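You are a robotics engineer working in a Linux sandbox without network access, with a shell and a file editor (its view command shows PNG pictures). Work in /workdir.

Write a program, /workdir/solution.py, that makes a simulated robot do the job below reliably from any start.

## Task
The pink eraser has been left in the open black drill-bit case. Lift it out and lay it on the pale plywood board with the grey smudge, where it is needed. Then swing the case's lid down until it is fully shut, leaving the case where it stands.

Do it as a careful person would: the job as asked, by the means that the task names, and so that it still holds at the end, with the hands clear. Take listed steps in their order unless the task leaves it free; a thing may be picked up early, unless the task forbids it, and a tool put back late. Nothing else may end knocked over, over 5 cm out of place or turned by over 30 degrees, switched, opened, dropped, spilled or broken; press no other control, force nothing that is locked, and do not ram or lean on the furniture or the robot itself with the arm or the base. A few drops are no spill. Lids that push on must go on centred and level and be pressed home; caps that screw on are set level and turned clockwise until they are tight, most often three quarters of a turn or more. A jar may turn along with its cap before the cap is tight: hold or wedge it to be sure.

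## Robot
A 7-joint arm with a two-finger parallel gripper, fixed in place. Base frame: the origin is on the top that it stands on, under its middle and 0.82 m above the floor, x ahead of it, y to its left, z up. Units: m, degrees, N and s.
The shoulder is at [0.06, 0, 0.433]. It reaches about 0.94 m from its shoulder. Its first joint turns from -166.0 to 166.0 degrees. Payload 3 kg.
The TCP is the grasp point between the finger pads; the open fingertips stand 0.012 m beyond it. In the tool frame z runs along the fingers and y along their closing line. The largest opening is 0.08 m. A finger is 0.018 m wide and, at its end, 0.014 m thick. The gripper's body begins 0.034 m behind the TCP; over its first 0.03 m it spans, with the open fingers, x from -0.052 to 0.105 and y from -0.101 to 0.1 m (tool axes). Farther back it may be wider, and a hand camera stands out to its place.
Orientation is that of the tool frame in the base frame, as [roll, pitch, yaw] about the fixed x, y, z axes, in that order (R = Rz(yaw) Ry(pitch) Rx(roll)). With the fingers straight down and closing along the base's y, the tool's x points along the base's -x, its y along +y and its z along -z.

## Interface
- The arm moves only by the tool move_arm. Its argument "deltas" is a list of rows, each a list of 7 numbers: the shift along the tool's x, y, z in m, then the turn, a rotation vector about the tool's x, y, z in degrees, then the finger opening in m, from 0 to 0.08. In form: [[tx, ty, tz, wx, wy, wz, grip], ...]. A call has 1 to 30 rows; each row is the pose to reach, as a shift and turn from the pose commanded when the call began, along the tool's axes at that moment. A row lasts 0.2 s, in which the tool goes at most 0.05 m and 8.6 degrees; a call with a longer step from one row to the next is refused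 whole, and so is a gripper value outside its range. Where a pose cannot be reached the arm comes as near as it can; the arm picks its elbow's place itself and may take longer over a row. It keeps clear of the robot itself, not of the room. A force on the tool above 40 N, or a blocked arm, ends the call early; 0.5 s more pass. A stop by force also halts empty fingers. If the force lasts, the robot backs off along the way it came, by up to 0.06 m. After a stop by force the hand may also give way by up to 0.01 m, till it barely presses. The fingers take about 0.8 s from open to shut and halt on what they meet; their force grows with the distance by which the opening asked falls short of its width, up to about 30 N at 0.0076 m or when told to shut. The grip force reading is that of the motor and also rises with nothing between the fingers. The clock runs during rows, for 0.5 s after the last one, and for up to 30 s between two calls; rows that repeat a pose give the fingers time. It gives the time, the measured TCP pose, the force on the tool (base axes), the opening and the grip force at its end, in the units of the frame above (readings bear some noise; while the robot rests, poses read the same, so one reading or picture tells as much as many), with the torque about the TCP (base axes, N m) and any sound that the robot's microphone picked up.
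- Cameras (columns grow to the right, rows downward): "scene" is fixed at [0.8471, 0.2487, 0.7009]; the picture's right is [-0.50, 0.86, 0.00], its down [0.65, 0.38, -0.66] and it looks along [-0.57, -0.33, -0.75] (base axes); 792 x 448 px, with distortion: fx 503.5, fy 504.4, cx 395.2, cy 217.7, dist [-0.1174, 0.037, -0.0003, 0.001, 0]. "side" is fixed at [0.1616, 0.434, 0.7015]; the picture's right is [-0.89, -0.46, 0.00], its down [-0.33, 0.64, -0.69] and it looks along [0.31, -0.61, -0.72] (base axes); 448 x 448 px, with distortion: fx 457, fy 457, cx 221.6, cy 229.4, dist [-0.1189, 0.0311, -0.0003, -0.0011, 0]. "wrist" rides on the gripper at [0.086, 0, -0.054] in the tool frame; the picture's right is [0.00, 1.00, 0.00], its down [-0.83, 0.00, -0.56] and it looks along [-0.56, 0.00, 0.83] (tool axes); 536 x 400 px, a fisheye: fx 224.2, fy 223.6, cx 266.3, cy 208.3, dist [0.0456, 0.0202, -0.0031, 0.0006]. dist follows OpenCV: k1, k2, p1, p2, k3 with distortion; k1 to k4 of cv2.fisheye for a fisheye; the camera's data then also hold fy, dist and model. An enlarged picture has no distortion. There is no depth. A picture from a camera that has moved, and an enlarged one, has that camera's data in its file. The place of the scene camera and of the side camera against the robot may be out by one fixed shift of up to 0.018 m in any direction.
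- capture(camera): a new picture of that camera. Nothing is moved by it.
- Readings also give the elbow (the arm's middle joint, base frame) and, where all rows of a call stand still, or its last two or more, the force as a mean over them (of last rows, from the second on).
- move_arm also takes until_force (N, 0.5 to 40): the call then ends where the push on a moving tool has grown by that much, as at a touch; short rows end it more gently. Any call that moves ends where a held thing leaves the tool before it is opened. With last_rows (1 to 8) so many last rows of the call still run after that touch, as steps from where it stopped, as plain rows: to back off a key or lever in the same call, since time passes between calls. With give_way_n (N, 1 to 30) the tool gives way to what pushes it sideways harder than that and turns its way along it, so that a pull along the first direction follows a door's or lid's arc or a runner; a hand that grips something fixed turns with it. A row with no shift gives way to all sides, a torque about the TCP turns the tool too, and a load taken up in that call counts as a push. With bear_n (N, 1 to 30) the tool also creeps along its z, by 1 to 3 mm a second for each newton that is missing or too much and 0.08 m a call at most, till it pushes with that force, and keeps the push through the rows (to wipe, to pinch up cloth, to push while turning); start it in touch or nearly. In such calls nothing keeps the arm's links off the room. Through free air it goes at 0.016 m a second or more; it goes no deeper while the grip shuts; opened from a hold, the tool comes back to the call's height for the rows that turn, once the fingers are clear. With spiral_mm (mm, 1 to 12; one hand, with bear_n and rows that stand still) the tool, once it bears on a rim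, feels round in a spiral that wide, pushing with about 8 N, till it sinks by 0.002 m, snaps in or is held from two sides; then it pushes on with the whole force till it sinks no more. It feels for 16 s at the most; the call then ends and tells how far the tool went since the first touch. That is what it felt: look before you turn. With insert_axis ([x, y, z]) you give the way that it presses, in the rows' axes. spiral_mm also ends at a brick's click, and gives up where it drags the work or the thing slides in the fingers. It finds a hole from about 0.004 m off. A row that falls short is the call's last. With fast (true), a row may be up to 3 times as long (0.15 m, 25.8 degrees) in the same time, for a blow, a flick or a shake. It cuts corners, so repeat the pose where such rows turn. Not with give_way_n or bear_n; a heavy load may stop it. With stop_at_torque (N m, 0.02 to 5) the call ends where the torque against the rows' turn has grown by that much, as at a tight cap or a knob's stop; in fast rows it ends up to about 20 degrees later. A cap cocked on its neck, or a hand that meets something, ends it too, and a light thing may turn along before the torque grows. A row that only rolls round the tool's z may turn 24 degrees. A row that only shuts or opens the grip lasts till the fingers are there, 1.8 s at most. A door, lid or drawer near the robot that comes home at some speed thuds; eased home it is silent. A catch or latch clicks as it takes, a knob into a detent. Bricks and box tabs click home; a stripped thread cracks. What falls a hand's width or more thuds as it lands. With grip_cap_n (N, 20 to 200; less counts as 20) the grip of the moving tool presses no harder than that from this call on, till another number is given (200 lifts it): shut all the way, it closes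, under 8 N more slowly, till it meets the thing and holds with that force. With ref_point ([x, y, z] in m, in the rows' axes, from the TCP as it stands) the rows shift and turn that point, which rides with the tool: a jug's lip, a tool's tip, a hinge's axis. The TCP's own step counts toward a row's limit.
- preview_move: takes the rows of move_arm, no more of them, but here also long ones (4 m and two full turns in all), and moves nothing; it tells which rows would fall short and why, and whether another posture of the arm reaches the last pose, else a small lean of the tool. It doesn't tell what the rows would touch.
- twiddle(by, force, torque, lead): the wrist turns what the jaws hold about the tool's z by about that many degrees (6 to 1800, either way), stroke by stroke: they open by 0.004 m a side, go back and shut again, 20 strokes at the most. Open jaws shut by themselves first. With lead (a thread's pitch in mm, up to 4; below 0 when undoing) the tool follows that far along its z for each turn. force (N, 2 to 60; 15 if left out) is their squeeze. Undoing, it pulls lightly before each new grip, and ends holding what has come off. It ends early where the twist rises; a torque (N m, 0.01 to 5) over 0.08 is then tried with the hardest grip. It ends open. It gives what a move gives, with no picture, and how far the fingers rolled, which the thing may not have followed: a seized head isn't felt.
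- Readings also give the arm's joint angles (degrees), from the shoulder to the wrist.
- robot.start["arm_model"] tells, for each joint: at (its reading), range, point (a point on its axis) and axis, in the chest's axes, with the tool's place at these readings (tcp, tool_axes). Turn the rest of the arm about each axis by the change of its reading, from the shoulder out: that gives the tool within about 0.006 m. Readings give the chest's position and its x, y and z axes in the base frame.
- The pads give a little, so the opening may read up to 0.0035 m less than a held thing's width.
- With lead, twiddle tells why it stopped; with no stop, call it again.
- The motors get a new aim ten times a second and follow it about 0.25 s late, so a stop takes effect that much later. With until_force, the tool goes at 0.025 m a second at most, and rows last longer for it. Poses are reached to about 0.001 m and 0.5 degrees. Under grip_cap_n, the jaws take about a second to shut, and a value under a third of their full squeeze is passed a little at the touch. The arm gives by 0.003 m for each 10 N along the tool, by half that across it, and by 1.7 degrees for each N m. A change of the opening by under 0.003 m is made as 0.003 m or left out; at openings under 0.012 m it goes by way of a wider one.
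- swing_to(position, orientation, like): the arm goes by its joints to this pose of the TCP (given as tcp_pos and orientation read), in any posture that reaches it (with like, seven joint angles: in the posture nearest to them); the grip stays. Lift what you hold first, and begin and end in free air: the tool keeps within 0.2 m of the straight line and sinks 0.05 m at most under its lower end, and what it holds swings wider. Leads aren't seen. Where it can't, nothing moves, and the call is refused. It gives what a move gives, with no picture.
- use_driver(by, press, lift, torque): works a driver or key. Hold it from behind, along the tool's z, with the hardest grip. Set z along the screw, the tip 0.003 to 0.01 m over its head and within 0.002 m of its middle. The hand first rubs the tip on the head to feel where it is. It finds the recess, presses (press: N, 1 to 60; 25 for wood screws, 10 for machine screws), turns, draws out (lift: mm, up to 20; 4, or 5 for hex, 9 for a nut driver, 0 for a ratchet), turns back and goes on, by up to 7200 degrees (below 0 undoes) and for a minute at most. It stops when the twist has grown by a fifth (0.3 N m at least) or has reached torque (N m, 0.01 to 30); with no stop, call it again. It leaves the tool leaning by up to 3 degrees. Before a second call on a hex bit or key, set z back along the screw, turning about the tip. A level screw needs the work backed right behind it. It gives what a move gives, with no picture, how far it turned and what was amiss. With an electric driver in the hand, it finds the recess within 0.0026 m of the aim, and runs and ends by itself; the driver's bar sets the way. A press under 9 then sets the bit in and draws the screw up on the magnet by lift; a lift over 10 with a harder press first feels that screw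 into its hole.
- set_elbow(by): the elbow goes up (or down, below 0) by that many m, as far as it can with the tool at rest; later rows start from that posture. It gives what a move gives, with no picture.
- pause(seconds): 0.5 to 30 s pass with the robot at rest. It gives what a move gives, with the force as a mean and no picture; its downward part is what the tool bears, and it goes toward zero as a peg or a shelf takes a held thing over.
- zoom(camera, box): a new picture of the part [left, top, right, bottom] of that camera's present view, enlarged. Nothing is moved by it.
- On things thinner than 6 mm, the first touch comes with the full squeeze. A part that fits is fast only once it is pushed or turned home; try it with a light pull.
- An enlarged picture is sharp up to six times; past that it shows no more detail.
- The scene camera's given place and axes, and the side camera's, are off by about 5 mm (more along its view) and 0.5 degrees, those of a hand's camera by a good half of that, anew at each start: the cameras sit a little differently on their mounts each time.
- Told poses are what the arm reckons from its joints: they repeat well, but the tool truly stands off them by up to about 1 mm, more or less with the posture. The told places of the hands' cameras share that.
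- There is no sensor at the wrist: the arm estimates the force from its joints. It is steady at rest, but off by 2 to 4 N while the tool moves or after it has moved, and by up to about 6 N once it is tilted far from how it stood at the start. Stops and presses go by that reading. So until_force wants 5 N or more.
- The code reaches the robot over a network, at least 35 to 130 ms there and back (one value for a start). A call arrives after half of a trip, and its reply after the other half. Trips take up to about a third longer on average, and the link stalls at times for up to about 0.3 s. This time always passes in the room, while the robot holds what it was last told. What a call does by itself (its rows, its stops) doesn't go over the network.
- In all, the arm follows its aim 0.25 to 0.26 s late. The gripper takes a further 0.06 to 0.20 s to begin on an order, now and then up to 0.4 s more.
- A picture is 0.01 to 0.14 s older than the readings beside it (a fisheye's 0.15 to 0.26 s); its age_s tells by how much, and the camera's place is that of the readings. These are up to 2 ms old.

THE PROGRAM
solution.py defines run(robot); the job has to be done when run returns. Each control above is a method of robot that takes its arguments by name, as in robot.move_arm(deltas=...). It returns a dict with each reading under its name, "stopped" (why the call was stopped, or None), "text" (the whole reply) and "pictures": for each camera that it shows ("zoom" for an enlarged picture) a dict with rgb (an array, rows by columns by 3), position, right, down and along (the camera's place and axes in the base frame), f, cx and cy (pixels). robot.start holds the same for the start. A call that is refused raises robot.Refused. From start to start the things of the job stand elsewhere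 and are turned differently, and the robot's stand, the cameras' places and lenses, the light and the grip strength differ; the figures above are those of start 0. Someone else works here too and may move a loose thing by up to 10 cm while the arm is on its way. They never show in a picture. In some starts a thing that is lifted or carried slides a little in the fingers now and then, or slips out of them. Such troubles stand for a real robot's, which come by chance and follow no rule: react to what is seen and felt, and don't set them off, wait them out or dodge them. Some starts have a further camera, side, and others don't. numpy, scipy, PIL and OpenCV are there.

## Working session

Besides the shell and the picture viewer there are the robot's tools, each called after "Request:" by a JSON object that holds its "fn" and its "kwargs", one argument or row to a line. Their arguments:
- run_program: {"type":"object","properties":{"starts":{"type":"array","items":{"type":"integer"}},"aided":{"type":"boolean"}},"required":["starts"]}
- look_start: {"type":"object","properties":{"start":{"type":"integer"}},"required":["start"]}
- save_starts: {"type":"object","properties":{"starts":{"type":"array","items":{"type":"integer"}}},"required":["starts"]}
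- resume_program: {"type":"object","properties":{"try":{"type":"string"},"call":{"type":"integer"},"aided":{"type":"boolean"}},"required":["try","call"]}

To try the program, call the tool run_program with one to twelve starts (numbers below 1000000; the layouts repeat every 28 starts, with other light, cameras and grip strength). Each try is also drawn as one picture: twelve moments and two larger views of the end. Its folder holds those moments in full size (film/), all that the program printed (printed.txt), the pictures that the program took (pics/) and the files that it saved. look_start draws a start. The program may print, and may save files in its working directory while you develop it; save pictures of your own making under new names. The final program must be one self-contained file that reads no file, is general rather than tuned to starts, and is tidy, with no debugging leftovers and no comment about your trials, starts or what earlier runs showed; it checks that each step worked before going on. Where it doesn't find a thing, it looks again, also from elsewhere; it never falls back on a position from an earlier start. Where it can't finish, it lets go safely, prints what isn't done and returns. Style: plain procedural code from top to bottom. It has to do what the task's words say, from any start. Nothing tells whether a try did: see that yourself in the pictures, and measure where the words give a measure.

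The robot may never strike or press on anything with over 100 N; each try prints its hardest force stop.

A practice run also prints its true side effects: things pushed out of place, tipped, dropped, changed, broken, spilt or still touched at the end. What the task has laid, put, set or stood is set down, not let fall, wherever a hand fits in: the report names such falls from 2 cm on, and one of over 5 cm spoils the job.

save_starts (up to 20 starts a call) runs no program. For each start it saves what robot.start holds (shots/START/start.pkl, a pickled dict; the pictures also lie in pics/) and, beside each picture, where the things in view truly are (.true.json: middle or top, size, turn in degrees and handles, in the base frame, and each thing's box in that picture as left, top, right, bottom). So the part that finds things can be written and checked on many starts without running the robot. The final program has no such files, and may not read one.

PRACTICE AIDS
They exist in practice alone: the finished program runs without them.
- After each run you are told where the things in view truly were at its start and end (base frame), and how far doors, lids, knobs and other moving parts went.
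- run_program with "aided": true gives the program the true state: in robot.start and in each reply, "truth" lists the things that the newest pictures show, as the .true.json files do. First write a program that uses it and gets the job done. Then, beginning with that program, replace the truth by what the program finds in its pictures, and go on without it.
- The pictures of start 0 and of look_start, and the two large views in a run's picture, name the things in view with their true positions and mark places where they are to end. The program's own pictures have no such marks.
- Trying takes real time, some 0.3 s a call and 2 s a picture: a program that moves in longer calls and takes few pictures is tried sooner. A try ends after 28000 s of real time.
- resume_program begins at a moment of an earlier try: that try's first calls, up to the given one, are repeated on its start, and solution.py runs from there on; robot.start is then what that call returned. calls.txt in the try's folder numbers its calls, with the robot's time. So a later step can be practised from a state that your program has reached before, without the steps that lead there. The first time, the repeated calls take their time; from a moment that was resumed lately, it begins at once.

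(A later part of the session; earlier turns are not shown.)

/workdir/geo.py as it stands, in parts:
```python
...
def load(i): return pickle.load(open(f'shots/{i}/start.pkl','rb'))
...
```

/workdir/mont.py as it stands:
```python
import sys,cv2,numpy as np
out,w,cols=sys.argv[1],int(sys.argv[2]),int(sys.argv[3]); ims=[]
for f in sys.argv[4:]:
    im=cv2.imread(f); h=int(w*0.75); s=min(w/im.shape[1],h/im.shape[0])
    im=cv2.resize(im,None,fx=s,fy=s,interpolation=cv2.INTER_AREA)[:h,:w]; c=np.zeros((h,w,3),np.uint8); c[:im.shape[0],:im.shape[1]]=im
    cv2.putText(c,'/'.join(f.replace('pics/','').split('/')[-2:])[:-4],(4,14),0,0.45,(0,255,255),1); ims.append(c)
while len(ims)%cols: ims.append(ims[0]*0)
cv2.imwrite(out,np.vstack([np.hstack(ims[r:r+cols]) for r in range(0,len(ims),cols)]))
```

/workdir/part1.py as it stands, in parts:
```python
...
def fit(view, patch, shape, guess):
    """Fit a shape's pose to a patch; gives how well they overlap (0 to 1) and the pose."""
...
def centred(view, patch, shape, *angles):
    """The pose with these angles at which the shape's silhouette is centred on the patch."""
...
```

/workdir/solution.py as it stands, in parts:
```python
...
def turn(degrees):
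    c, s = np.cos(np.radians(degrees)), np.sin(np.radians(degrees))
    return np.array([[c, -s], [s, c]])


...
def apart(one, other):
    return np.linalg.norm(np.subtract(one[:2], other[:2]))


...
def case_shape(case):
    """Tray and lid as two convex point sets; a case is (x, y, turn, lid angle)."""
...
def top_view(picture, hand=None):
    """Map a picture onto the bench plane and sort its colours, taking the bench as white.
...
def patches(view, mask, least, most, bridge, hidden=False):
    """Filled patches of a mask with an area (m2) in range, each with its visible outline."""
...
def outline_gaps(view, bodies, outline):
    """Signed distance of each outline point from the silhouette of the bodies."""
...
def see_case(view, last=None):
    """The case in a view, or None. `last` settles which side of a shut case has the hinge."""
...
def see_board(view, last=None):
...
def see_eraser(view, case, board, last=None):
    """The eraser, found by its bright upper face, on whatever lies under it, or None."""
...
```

View /workdir/v/a.png

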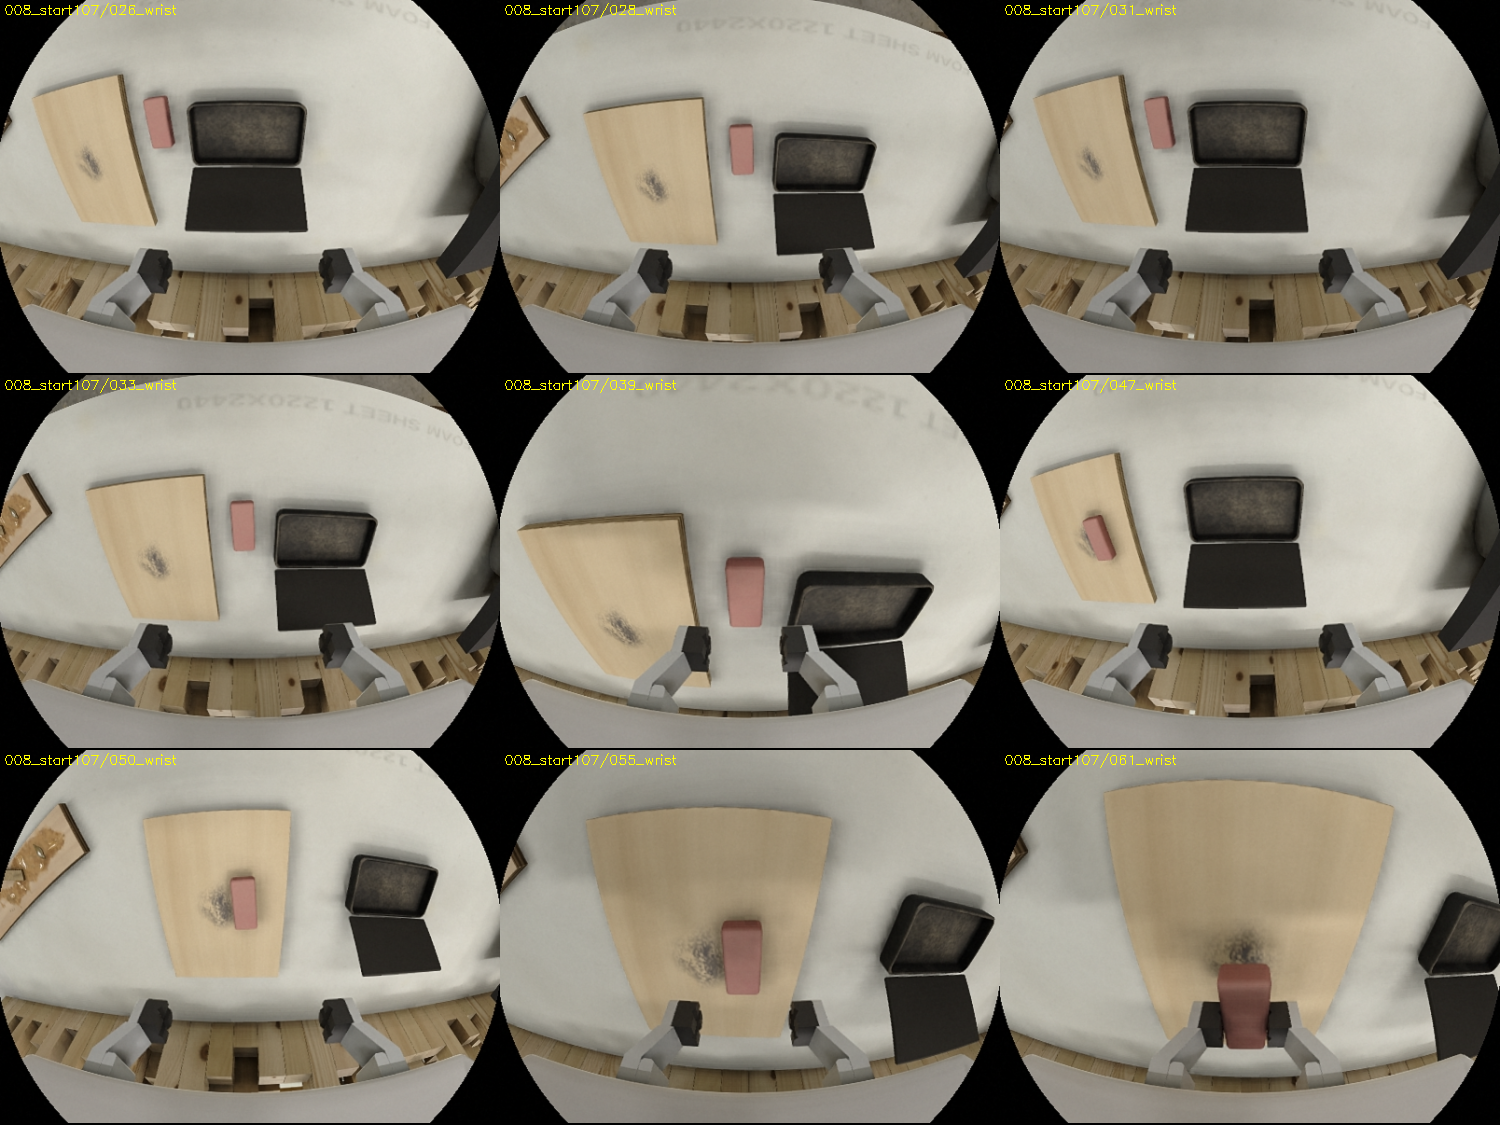

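View /workdir/runs/008_start108/film.png

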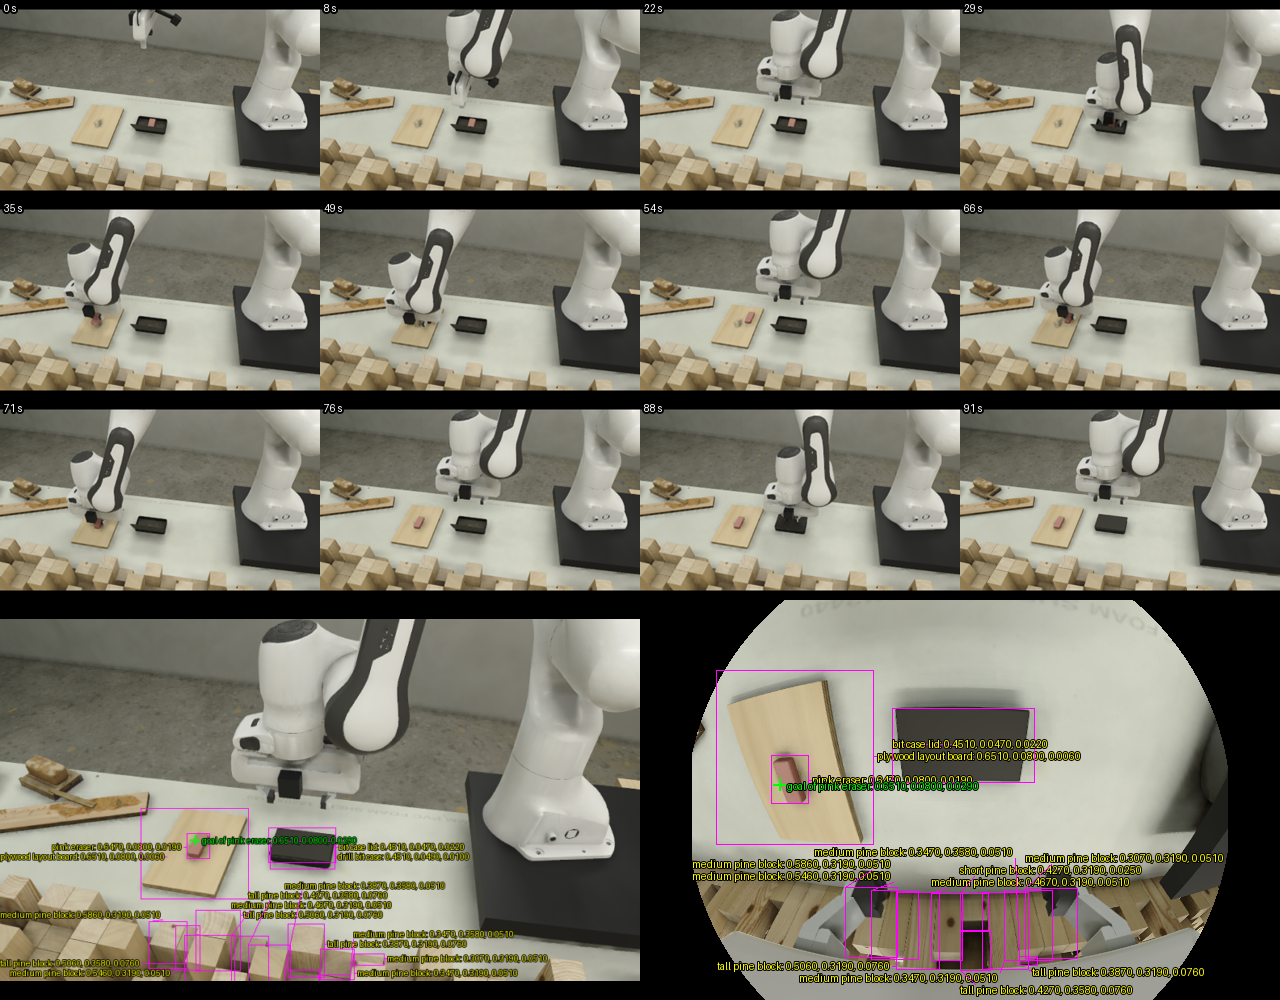

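```bash
cd /workdir; R=runs/008_start108/pics; python3 mont.py v/a.png 500 3 $R/029_wrist.png $R/033_wrist.png $R/036_wrist.png $R/039_wrist.png $R/041_wrist.png $R/049_wrist.png $R/051_wrist.png $R/057_wrist.png $R/063_wrist.png; cat $R/041_wrist.json; for s in 105 109 103; do cat runs/008_start$s/calls.txt | cut -c1-60 | tr '\n' ';'; ls runs/008_start$s/pics | grep png | tr '\n' ' '; echo; done
```

```text
{"position": [0.6515, 0.0006, 0.126], "right": [-0.9999, 0.0101, 0.004], "down": [0.0106, 0.8237, 0.5669], "along": [0.0025, 0.5669, -0.8238], "f": 224.2, "cx": 266.3, "cy": 208.3, "fy": 223.6, "dist": [0.0456, 0.0202, -0.0031, 0.0006], "model": "fisheye", "age_s": 0.212}1 0.1 s capture;2 1.3 s capture;3 6.5 s move_arm;4 6.5 s capture;5 10.5 s move_arm;6 10.6 s capture;7 14.8 s move_arm;8 14.9 s capture;9 18.7 s move_arm;10 18.8 s capture;11 23.2 s move_arm;12 23.2 s capture;13 27.0 s move_arm;14 27.1 s capture;15 31.3 s move_arm;16 31.4 s capture;17 32.0 s capture;18 33.0 s move_arm;19 33.1 s capture;20 35.4 s move_arm;21 36.4 s move_arm;22 36.5 s capture;23 37.7 s move_arm;24 37.8 s capture;25 40.6 s move_arm;26 41.8 s move_arm;27 43.2 s move_arm;28 46.1 s move_arm;29 46.1 s capture;30 49.4 s move_arm;31 50.4 s move_arm;32 51.8 s move_arm;33 51.9 s capture;34 53.8 s move_arm;35 53.9 s capture;36 55.8 s move_arm;37 55.9 s capture;38 59.0 s move_arm;39 63.6 s move_arm;40 65.5 s move_arm;41 66.9 s move_arm;42 68.2 s move_arm;43 68.3 s capture;44 69.0 s capture;000_scene.png 000_side.png 000_wrist.png 001_wrist.png 002_scene.png 005_wrist.png 007_wrist.png 010_wrist.png 012_wrist.png 015_wrist.png 017_wrist.png 020_wrist.png 021_wrist.png 023_wrist.png 027_wrist.png 029_wrist.png 035_wrist.png 040_wrist.png 042_wrist.png 045_wrist.png 052_wrist.png 053_wrist.png 
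1 0.1 s capture;2 1.0 s capture;3 7.3 s move_arm;4 7.3 s capture;5 10.2 s move_arm;6 10.3 s capture;7 13.8 s move_arm;8 13.9 s capture;9 17.8 s move_arm;10 17.8 s capture;11 21.4 s move_arm;12 21.5 s capture;13 25.3 s move_arm;14 25.4 s capture;15 28.9 s move_arm;16 28.9 s capture;17 30.1 s capture;18 31.1 s move_arm;19 31.2 s capture;20 33.2 s move_arm;21 34.2 s move_arm;22 34.2 s capture;23 35.5 s move_arm;24 35.5 s capture;25 38.1 s move_arm;26 39.3 s move_arm;27 40.6 s move_arm;28 43.3 s move_arm;29 43.4 s capture;30 46.5 s move_arm;31 47.4 s move_arm;32 48.7 s move_arm;33 48.8 s capture;34 50.8 s move_arm;35 50.8 s capture;36 53.2 s move_arm;37 53.3 s capture;38 56.7 s move_arm;39 61.2 s move_arm;40 63.0 s move_arm;41 64.6 s move_arm;42 65.9 s move_arm;43 65.9 s capture;44 66.9 s capture;45 68.0 s move_arm;000_scene.png 000_side.png 000_wrist.png 001_wrist.png 002_scene.png 005_wrist.png 007_wrist.png 010_wrist.png 012_wrist.png 015_wrist.png 017_wrist.png 020_wrist.png 021_wrist.png 023_wrist.png 027_wrist.png 029_wrist.png 035_wrist.png 040_wrist.png 042_wrist.png 045_wrist.png 052_wrist.png 053_wrist.png 
1 0.1 s capture;2 0.8 s capture;3 8.4 s move_arm;4 8.5 s capture;5 12.1 s move_arm;6 12.3 s capture;7 16.1 s move_arm;8 16.1 s capture;9 16.7 s capture;10 17.6 s move_arm;11 17.7 s capture;12 19.8 s move_arm;13 20.7 s move_arm;14 20.8 s capture;15 22.0 s move_arm;16 22.1 s capture;17 24.8 s move_arm;18 25.9 s move_arm;19 27.3 s move_arm;20 30.3 s move_arm;21 30.4 s capture;22 31.4 s move_arm;23 31.5 s capture;24 34.7 s move_arm;25 35.6 s move_arm;26 37.2 s move_arm;27 37.3 s capture;28 39.2 s move_arm;29 39.3 s capture;30 41.6 s move_arm;31 41.7 s capture;32 45.0 s move_arm;33 49.7 s move_arm;34 51.5 s move_arm;35 52.8 s move_arm;36 54.1 s move_arm;37 54.1 s capture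;38 54.6 s capture;000_scene.png 000_side.png 000_wrist.png 001_wrist.png 002_scene.png 005_wrist.png 007_wrist.png 010_wrist.png 011_wrist.png 013_wrist.png 016_wrist.png 019_wrist.png 025_wrist.png 027_wrist.png 032_wrist.png 034_wrist.png 037_wrist.png 044_wrist.png 045_wrist.png 
```

View /workdir/v/a.png

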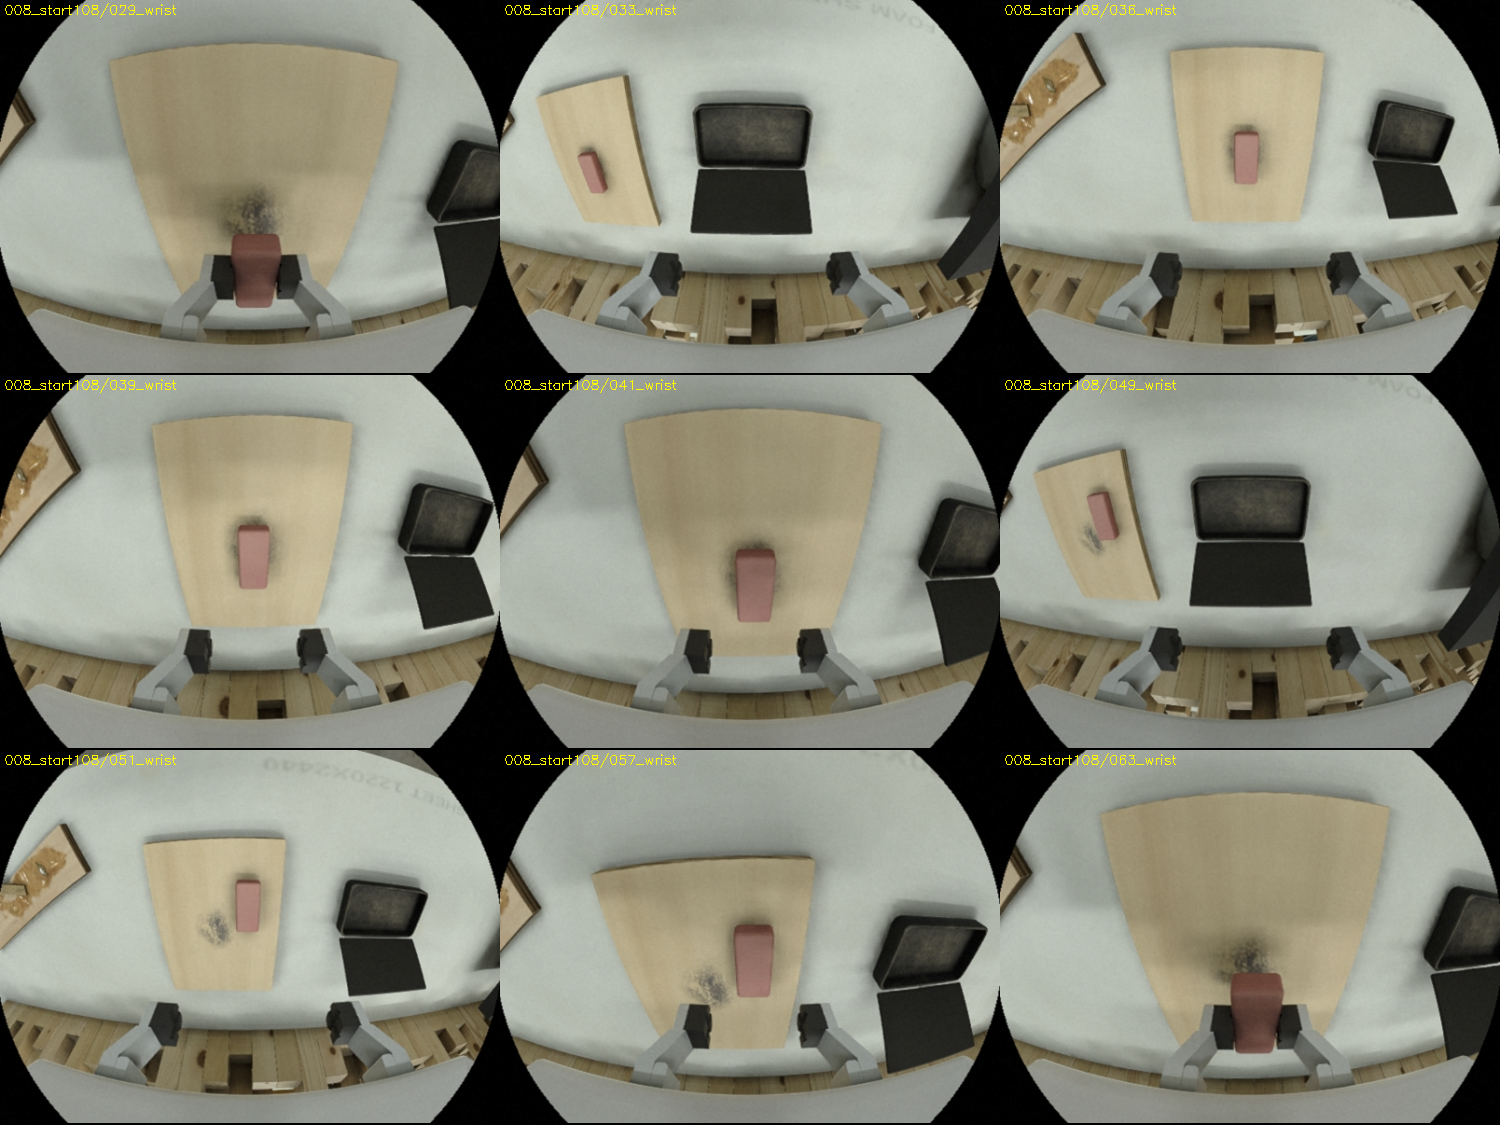

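```bash
cd /workdir; cat > rep.py <<'EOF'
import sys,json,glob,cv2,numpy as np,importlib
from scipy.spatial.transform import Rotation as R
import solution as S
np.set_printoptions(precision=4,suppress=True)
def pic(f):
    p=json.load(open(f[:-4]+'.json')); p['rgb']=cv2.imread(f)[...,::-1].copy()
    for k in ('position','right','down','along'): p[k]=np.array(p[k])
    return p
def hand(p):
    h=np.degrees(np.arctan2(-p['along'][1],-p['along'][0]))
    A=R.from_euler('xyz',[180,0,h],degrees=True).as_matrix()
    return {'tcp_pos':p['position']-A@[0.086,0,-0.054],'orientation':[180,0,h]}
def view(f):
    p=pic(f)
    return S.top_view(p,hand(p) if 'wrist' in f else None)
if __name__=='__main__':
    for run in sys.argv[1:]:
        print(run); case=None; board=None
        for f in sorted(glob.glob(run+'/pics/*.png')):
            if '/000_' in f: continue
            v=view(f); c=S.see_case(v,case); b=S.see_board(v,board)
            case=c if c is not None else case; board=b if b is not None else board
            e=S.see_eraser(v,case,board) if case is not None and board is not None else None
            h=hand(pic(f))
            print(f[-13:-4],h['tcp_pos'].round(3),round(h['orientation'][2]),'C',c,'B',b,'E',e)
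EOF
python3 rep.py runs/008_start105 runs/008_start109 runs/008_start103
```

```text
runs/008_start105
001_wrist [0.419 0.213 0.223] 180 C None B None E None
002_scene [ 0.892 -0.088  0.624] -19 C [  0.4565   0.0522  -0.8203 115.5255] B [ 0.6555  0.081  89.905 ] E [ 0.4572  0.0505 90.8932]
005_wrist [0.458 0.072 0.16 ] -91 C [  0.4498   0.0499   0.1255 112.1144] B [ 0.6488  0.076  89.8598] E [ 0.4519  0.0478 90.0493]
007_wrist [0.469 0.05  0.161] -180 C [  0.4498   0.0493  -0.0728 115.7521] B None E [ 0.448   0.0476 89.9074]
010_wrist [0.45  0.07  0.161] -90 C [  0.4536   0.0498  -0.2026 111.906 ] B [ 0.6466  0.0751 89.8962] E [ 0.4511  0.0491 90.7619]
012_wrist [0.474 0.051 0.16 ] 180 C [  0.4502   0.0503   0.0853 115.1977] B None E [ 0.448   0.0489 90.1099]
015_wrist [0.454 0.07  0.161] -90 C [  0.4486   0.0499   0.2013 111.3637] B [ 0.6449  0.0744 89.6671] E [ 0.4508  0.0489 89.6076]
017_wrist [0.469 0.05  0.16 ] 180 C [  0.4502   0.0498   0.0403 115.1861] B None E [ 0.4483  0.0483 90.7424]
020_wrist [0.449 0.069 0.162] -90 C [  0.4484   0.0497   0.0379 111.8149] B [ 0.6456  0.0741 89.8285] E [ 0.4505  0.0475 89.4452]
021_wrist [0.449 0.069 0.162] -90 C [  0.4483   0.0498   0.2527 111.7284] B [ 0.6456  0.0751 89.8893] E [ 0.4505  0.049  89.6552]
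023_wrist [0.449 0.069 0.16 ] -90 C [  0.4532   0.0499  -0.1367 112.0888] B [ 0.6458  0.0756 90.1515] E [ 0.4506  0.0488 89.5947]
027_wrist [0.452 0.036 0.11 ] -90 C None B [ 0.6556  0.079  89.9736] E [ 0.4507  0.0457 89.6392]
029_wrist [0.453 0.036 0.065] -91 C None B None E None
035_wrist [0.648 0.074 0.056] -91 C None B [  0.6468   0.081  269.936 ] E None
040_wrist [0.647 0.074 0.16 ] -91 C [  0.4581   0.0497  -0.2483 111.0818] B [ 0.6522  0.0792 89.7302] E [ 0.6484  0.0856 89.2123]
042_wrist [0.45  0.068 0.16 ] -90 C [  0.45     0.0498   0.5494 111.1912] B [ 0.6436  0.0738 89.8186] E [ 0.6424  0.0855 89.1578]
045_wrist [0.456 0.146 0.115] -90 C [  0.4502   0.0523   0.579  115.0001] B [ 0.6569  0.0781 90.7243] E [ 0.6432  0.0895 89.0434]
052_wrist [0.456 0.069 0.16 ] -90 C [ 0.4542  0.0462 -0.8557 -2.    ] B [ 0.6459  0.0756 89.967 ] E [ 0.6437  0.0867 88.9514]
053_wrist [0.456 0.069 0.16 ] -90 C [ 0.4542  0.0461 -0.4684 -2.    ] B [ 0.6459  0.0754 89.8821] E [ 0.6436  0.0867 89.1403]
runs/008_start109
001_wrist [0.42  0.206 0.223] -180 C None B [ 0.4933  0.0341 89.823 ] E None
002_scene [ 0.788 -0.156  0.567] -29 C [  0.2968  -0.0012 359.3258 115.4506] B [ 0.4972  0.029  90.7339] E [ 0.2982 -0.003  91.2697]
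005_wrist [0.317 0.049 0.213] -119 C [  0.3006   0.0002 359.849  115.5737] B [ 0.4958  0.0295 89.8512] E [ 0.2989 -0.0015 89.6993]
007_wrist [ 0.319 -0.     0.16 ] 180 C [  0.2992   0.0013 359.8131 115.1281] B None E [ 0.2975 -0.0006 89.7706]
010_wrist [0.301 0.02  0.16 ] -90 C [  0.2975  -0.0007 360.2435 111.0011] B [ 0.4936  0.0241 89.5968] E [ 0.2996 -0.0019 89.826 ]
012_wrist [ 0.317 -0.001  0.161] -180 C [  0.299    0.0019 359.899  114.8434] B None E [ 0.2966  0.0004 89.5831]
015_wrist [0.297 0.02  0.16 ] -90 C [  0.3024  -0.0011 359.9388 111.2223] B [ 0.5034  0.0249 90.3167] E [ 0.3002 -0.0034 90.5339]
017_wrist [ 0.321 -0.002  0.16 ] 180 C [  0.2989   0.0002 359.8094 115.3762] B [  0.3514   0.3309 184.0402] E [ 0.2969 -0.0018 90.147 ]
020_wrist [0.302 0.019 0.162] -90 C [  0.2974  -0.0017 360.4838 112.9525] B [ 0.4949  0.0252 89.8895] E [ 0.2996 -0.0034 90.4203]
021_wrist [0.302 0.019 0.161] -90 C [  0.2975  -0.0011 360.1858 111.9626] B [ 0.495   0.0245 89.7624] E [ 0.2996 -0.0034 90.3811]
023_wrist [0.297 0.017 0.16 ] -89 C [  0.3008  -0.0001 359.4154 111.1002] B [ 0.4977  0.0246 89.5146] E [ 0.2987 -0.0027 89.2591]
027_wrist [ 0.298 -0.013  0.11 ] -90 C None B [ 0.5039  0.0271 89.822 ] E [ 0.2995 -0.0046 90.3177]
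029_wrist [ 0.298 -0.011  0.064] -91 C None B None E None
035_wrist [0.497 0.024 0.056] -91 C None B [ 0.4987  0.0292 89.6574] E None
040_wrist [0.497 0.024 0.16 ] -91 C [  0.2975  -0.0008 357.8598 115.349 ] B [ 0.4988  0.0281 89.9919] E [ 0.4972  0.0324 89.8643]
042_wrist [0.301 0.018 0.161] -91 C [  0.2914  -0.0014 359.2144 112.7105] B [ 0.4909  0.0236 89.6238] E [ 0.4893  0.0313 89.4704]
045_wrist [0.293 0.095 0.115] -90 C [  0.298    0.0003 359.0993 113.9753] B [ 0.5062  0.0247 90.4906] E None
052_wrist [ 0.292 -0.008  0.155] -90 C [  0.2977  -0.0064 358.6374  -2.    ] B [ 0.495   0.0281 89.6601] E [ 0.4924  0.0312 88.3451]
053_wrist [ 0.292 -0.008  0.155] -90 C [  0.2943  -0.0063 358.9497  -2.    ] B [ 0.495   0.0281 89.7149] E [ 0.4924  0.0312 88.4319]
runs/008_start103
001_wrist [0.554 0.077 0.212] 180 C None B [ 0.549   0.0281 90.0369] E None
002_scene [ 0.928 -0.596  0.697] -47 C [  0.3507   0.0023 358.0963 115.5064] B [ 0.5527  0.031  90.1721] E [ 0.352  -0.0007 88.7702]
005_wrist [0.352 0.022 0.16 ] -92 C [  0.3491   0.0009 360.0899 121.2982] B [ 0.557   0.0305 90.9969] E [ 0.349  -0.0019 89.969 ]
007_wrist [0.369 0.001 0.16 ] -180 C [  0.3493   0.0008 359.806  122.    ] B None E [ 0.3491 -0.0009 89.5722]
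010_wrist [0.348 0.02  0.162] -89 C [  0.3485   0.0029 360.3184 118.8539] B [ 0.5569  0.0325 90.8607] E [ 0.3482 -0.0014 89.8858]
011_wrist [0.348 0.02  0.162] -89 C [  0.3488   0.0026 360.2621 119.5626] B [ 0.5568  0.0314 90.8839] E [ 0.3485 -0.0014 89.4264]
013_wrist [0.349 0.022 0.161] -90 C [  0.3486   0.0026 359.999  118.7462] B [ 0.5567  0.0317 90.9216] E [ 0.3484 -0.0012 89.486 ]
016_wrist [ 0.348 -0.006  0.111] -89 C None B [  0.561    0.0284 270.7896] E [ 0.3484  0.0006 90.4025]
019_wrist [ 0.348 -0.007  0.064] -90 C None B None E None
025_wrist [0.556 0.03  0.055] -89 C None B [  0.5454   0.027  270.0482] E None
027_wrist [0.544 0.026 0.056] -89 C None B [  0.5514   0.0266 269.9645] E None
032_wrist [0.543 0.026 0.16 ] -90 C [  0.3415   0.0035 359.88   119.394 ] B [ 0.5491  0.0279 89.3241] E [ 0.5428  0.0307 90.5358]
034_wrist [0.348 0.019 0.161] -90 C [  0.3453   0.0023 359.8291 120.049 ] B [ 0.5537  0.0295 91.3695] E [ 0.5431  0.0301 90.1584]
037_wrist [0.345 0.098 0.116] -89 C [  0.3481   0.0052 360.0497 113.3331] B [ 0.5636  0.0309 90.6162] E None
044_wrist [0.345 0.022 0.162] -90 C [  0.3485  -0.0034 359.842    0.3196] B [ 0.5575  0.0319 90.8984] E [ 0.5471  0.0308 90.01  ]
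045_wrist [0.345 0.022 0.161] -90 C [  0.3485  -0.0035 359.7135   0.1656] B [ 0.5576  0.0317 90.9772] E [ 0.5471  0.0306 90.1834]
```

```bash
cd /workdir; cp solution.py sol_v1.py; cat > cal.py <<'EOF'
import sys,glob,numpy as np
from scipy.optimize import least_squares
import solution as S
from rep import pic,hand,view
def outline(v,case):
    ps=S.patches(v, v['dark']|v['pink'],0.005,0.05,11,v['pink'])
    return min(ps,key=lambda p:S.apart(p['middle'],case))['outline']
def solve(looks,case):
    def gaps(u):
        out=[]
        for h,v,o in looks:
            eye=v['eye']-[*(S.turn(h)@u[:2]),u[2]]
            moved=eye[:2]+(o-v['eye'][:2])*eye[2]/v['eye'][2]
            out.append(1000*S.outline_gaps({'eye':eye},S.case_shape(u[3:]),moved))
        return out
    r=least_squares(lambda u:np.concatenate(gaps(u)),[0,0,0,*case],x_scale=[.001]*5+[1,1],loss='soft_l1',f_scale=0.7)
    return r.x,[np.percentile(np.abs(g),[50,75,90]).round(1) for g in gaps(r.x)]
def cview(f,e):
    p=pic(f);h=hand(p); d=np.array([*(S.turn(h['orientation'][2])@e[:2]),e[2]])
    h['tcp_pos']=h['tcp_pos']-d
    return S.top_view({**p,'position':p['position']-d},h)
for run in sys.argv[1:]:
    fs=[f for f in sorted(glob.glob(run+'/pics/*wrist.png')) if '/000_' not in f]
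    hs=[hand(pic(f)) for f in fs]
    i=[k for k in range(1,len(fs)) if abs(abs(hs[k]['orientation'][2])-180)<5 and abs(hs[k]['tcp_pos'][2]-0.16)<.01][0]
    vs=[view(f) for f in fs[i-1:i+2]]
    case=S.see_case(vs[2])
    looks=[(hs[i-1+k]['orientation'][2],v,outline(v,case)) for k,v in enumerate(vs)]
    x,res=solve(looks,case)
    print(run,'err',(x[:3]*1000).round(1),'case',x[3:],res)
    case=x[3:]; true=np.round(case[:2]/0.05)*0.05
    board=np.array([*(true+[.2,.03]),90]); er=np.array([*true,90])
    for f in fs[i+1:]:
        if len(sys.argv)>3 and f!=fs[i+1] and f!=fs[-1]: continue
        v=cview(f,x[:3]); c=S.see_case(v,case); b=S.see_board(v,board); e=S.see_eraser(v,case,board,er)
        d=lambda p,t: None if p is None else np.r_[(p[:2]-t[:2])*1000,p[2:]].round(1)
        print('   ',f[-13:-10],hand(pic(f))['tcp_pos'].round(3),'C',d(c,true),'B',d(b,board),'E',d(e,er))
EOF
python3 cal.py runs/008_start1* runs/007_start*
```

```text
runs/008_start101 err [-4.3  1.7 -4.5] case [  0.4497   0.0507 359.7253 120.4257] [array([0.4, 1.2, 1.7]), array([0.6, 1.1, 3.4]), array([0.5, 1.2, 1.5])]
    008 [0.45  0.074 0.161] C [ -0.8   0.3 360.  122. ] B [ 1.6 -0.1 90.2] E [-1.  -0.9 90.3]
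    042 [0.45  0.072 0.161] C [ -0.8  -4.5 358.9  -2. ] B [ 3.6 -1.1 90.1] E [197.8  33.   88.8]
runs/008_start102 err [-10.2  -7.7  -0. ] case [  0.3597   0.04   359.9584 122.6297] [array([0.8, 1. , 1.7]), array([19.1, 28. , 47.9]), array([0.6, 0.9, 1.2])]Traceback (most recent call last):
  File "/workdir/cal.py", line 35, in <module>
    v=cview(f,x[:3]); c=S.see_case(v,case); b=S.see_board(v,board); e=S.see_eraser(v,case,board,er)
                        ~~~~~~~~~~^^^^^^^^
  File "/workdir/solution.py", line 244, in see_case
    fits += [fit(view, patch, case_shape, guess) for guess in guesses]
             ~~~^^^^^^^^^^^^^^^^^^^^^^^^^^^^^^^^
  File "/workdir/solution.py", line 213, in fit
    pose = least_squares(lambda p: 1000 * outline_gaps(view, shape(p), patch['outline']), pose,
           ~~~~~~~~~~~~~^^^^^^^^^^^^^^^^^^^^^^^^^^^^^^^^^^^^^^^^^^^^^^^^^^^^^^^^^^^^^^^^^^^^^^^
                         bounds=bounds, x_scale=[0.001, 0.001, 1.0, 1.0][:count],
                         ^^^^^^^^^^^^^^^^^^^^^^^^^^^^^^^^^^^^^^^^^^^^^^^^^^^^^^^^
                         loss='cauchy', f_scale=1000 * softness, max_nfev=25).x
                         ^^^^^^^^^^^^^^^^^^^^^^^^^^^^^^^^^^^^^^^^^^^^^^^^^^^^
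    return func(*args, **kwargs)
    raise ValueError("Initial guess is outside of provided bounds")
ValueError: Initial guess is outside of provided bounds
```

```bash
cd /workdir; python3 rep.py runs/008_start102 | head -9; R=runs/008_start102/pics; ls $R | grep png | tr '\n' ' '; python3 mont.py v/a.png 500 3 $(ls $R/*wrist.png | sed -n 2,7p)
```

```text
runs/008_start102
001_wrist [ 0.485 -0.027  0.287] -180 C [  0.3482   0.048  360.0763 118.8416] B [ 0.5499  0.0762 89.937 ] E [ 0.3492  0.047  90.1442]
003_wrist [0.348 0.067 0.161] -90 C [  0.3522   0.0498 360.3075 122.    ] B [ 0.5556  0.0795 90.7269] E [ 0.3518  0.0488 89.4401]
006_wrist [0.373 0.049 0.16 ] -180 C [  0.3503   0.0492 359.9126 120.441 ] B None E [ 0.35    0.0482 90.6344]
008_wrist [0.353 0.07  0.161] -90 C [  0.3521   0.0507 359.875  122.    ] B [ 0.5569  0.0798 90.6309] E [ 0.352   0.0495 90.3653]
009_wrist [0.353 0.07  0.161] -90 C [  0.3522   0.0502 360.0278 122.    ] B [ 0.557   0.0798 91.1253] E [ 0.3522  0.0494 89.8433]
012_wrist [0.353 0.07  0.16 ] -90 C [  0.3524   0.0503 360.1222 122.    ] B [ 0.5569  0.0803 90.9474] E [ 0.3522  0.0494 89.2728]
015_wrist [0.351 0.045 0.111] -90 C None B [  0.5597   0.0796 271.4093] E [ 0.3512  0.0498 89.6981]
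018_wrist [0.35  0.046 0.065] -89 C None B None E [ 0.3514  0.0509 89.4755]
000_scene.png 000_side.png 000_wrist.png 001_wrist.png 003_wrist.png 006_wrist.png 008_wrist.png 009_wrist.png 012_wrist.png 015_wrist.png 018_wrist.png 024_wrist.png 029_wrist.png 032_wrist.png 034_wrist.png 042_wrist.png 043_wrist.png 
```

View /workdir/v/a.png

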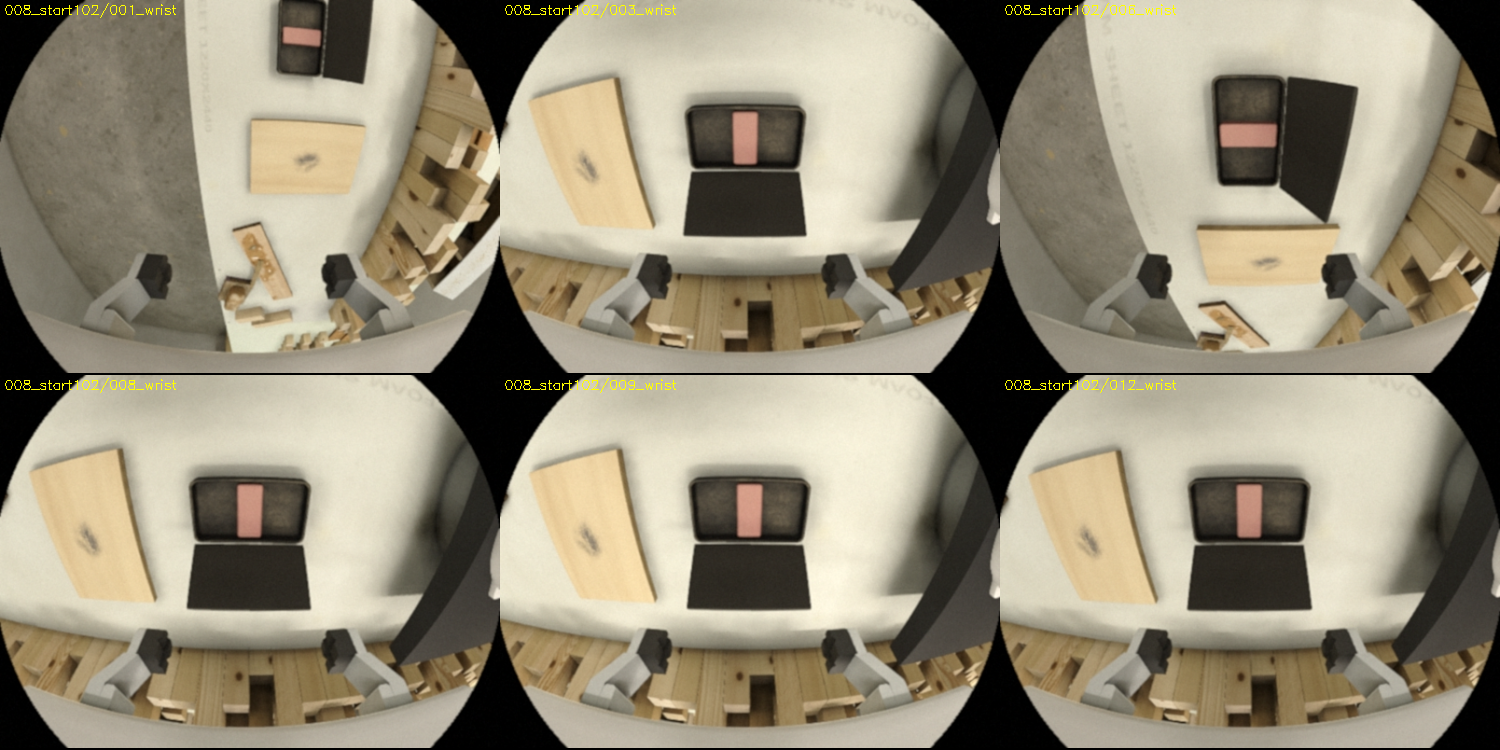

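```bash
cd /workdir; python3 - <<'EOF'
import numpy as np,cv2, solution as S
from rep import *
v=view('runs/008_start102/pics/006_wrist.png')
for p in S.patches(v, v['dark']|v['pink'],0.005,0.05,11,v['pink']): print(p['middle'],p['filled'].sum(),len(p['outline']))
for f in ['003','006','008']:
    v=view(f'runs/008_start102/pics/{f}_wrist.png'); print(S.see_case(v), v['eye'], hand(pic(f'runs/008_start102/pics/{f}_wrist.png')))
EOF
```

```text
[0.392  0.0695] 20177 193
[  0.3522   0.0498 360.3075 122.    ] [ 0.3487 -0.0187  0.2146] {'tcp_pos': array([0.3482, 0.0673, 0.1606]), 'orientation': [180, 0, np.float64(-89.67399623778793)]}
[  0.3503   0.0492 359.9126 120.441 ] [0.2866 0.0491 0.2145] {'tcp_pos': array([0.3726, 0.0493, 0.1605]), 'orientation': [180, 0, np.float64(-179.8874548635622)]}
[  0.3521   0.0507 359.875  122.    ] [ 0.3534 -0.0162  0.2146] {'tcp_pos': array([0.3527, 0.0698, 0.1606]), 'orientation': [180, 0, np.float64(-89.50240648483839)]}
```

```bash
cd /workdir; python3 - <<'EOF'
import sys; sys.argv=['x']
exec(open('cal.py').read())
fs=[f'runs/008_start102/pics/{f}_wrist.png' for f in ['003','006','008']]
vs=[view(f) for f in fs]; case=S.see_case(vs[2])
looks=[(hand(pic(f))['orientation'][2],v,outline(v,case)) for f,v in zip(fs,vs)]
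for h,v,o in looks: print(np.percentile(1000*S.outline_gaps(v,S.case_shape(case),o),[0,10,50,90,100]))
print(solve(looks,case))
import glob
fs=[f for f in sorted(glob.glob('runs/008_start102/pics/*wrist.png')) if '/000_' not in f]
print([ (f[-13:-10],round(hand(pic(f))['orientation'][2]),hand(pic(f))['tcp_pos'][2].round(3)) for f in fs])
EOF
```

```text
[-2.5709 -1.5396 -0.7557  0.7658  1.5191]
[-4.1147 -3.9053  1.6722 67.4734 78.168 ]
[-1.4756 -1.0949 -0.24    0.6126  0.8572]
(array([ -0.0102,  -0.0077,  -0.    ,   0.3597,   0.04  , 359.9584,
       122.6297]), [array([0.8, 1. , 1.7]), array([19.1, 28. , 47.9]), array([0.6, 0.9, 1.2])])
[('001', -180, np.float64(0.287)), ('003', -90, np.float64(0.161)), ('006', -180, np.float64(0.16)), ('008', -90, np.float64(0.161)), ('009', -90, np.float64(0.161)), ('012', -90, np.float64(0.16)), ('015', -90, np.float64(0.111)), ('018', -89, np.float64(0.065)), ('024', -90, np.float64(0.055)), ('029', -90, np.float64(0.161)), ('032', -90, np.float64(0.161)), ('034', -90, np.float64(0.115)), ('042', -90, np.float64(0.16)), ('043', -90, np.float64(0.16))]
```

```bash
cd /workdir; cat > masks.py <<'EOF'
import sys,numpy as np,cv2, solution as S
from rep import *
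ims=[]
for f in sys.argv[1:]:
    v=view(f); g=np.clip(v['light']*200,0,255).astype(np.uint8)*v['shown']; im=np.dstack([g]*3)
    im[v['wood']]=(0,200,200); im[v['dark']]=(200,0,0); im[v['pink']]=(200,0,255)
    fits=[]
    for p in S.patches(v, v['dark']|v['pink'],0.005,0.05,11,v['pink']):
        for q in ((p['outline']-S.MAP_ORIGIN)/S.MAP_CELL).astype(int): cv2.circle(im,tuple(map(int,q)),1,(0,255,0),-1)
        fits+=[S.fit(v,p,S.case_shape,S.centred(v,p,S.case_shape,p['turn']+k,120))[0] for k in (0,90,180,270)]
    print(f,np.round(sorted(fits)[-2:],2))
    ims.append(im[300:700,100:600][::-1])
while len(ims)%3: ims.append(ims[0]*0)
cv2.imwrite('v/a.png',np.vstack([np.hstack(ims[i:i+3]) for i in range(0,len(ims),3)]))
EOF
python3 masks.py runs/008_start102/pics/006_wrist.png runs/008_start102/pics/008_wrist.png runs/008_start105/pics/007_wrist.png runs/008_start109/pics/007_wrist.png runs/008_start103/pics/007_wrist.png runs/008_start107/pics/026_wrist.png
```

```text
runs/008_start102/pics/006_wrist.png [0.59 0.94]
runs/008_start102/pics/008_wrist.png [0.64 0.99]
runs/008_start105/pics/007_wrist.png [0.74 0.94]
runs/008_start109/pics/007_wrist.png [0.61 0.9 ]
runs/008_start103/pics/007_wrist.png [0.58 0.9 ]
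runs/008_start107/pics/026_wrist.png [0.68 0.96]
```

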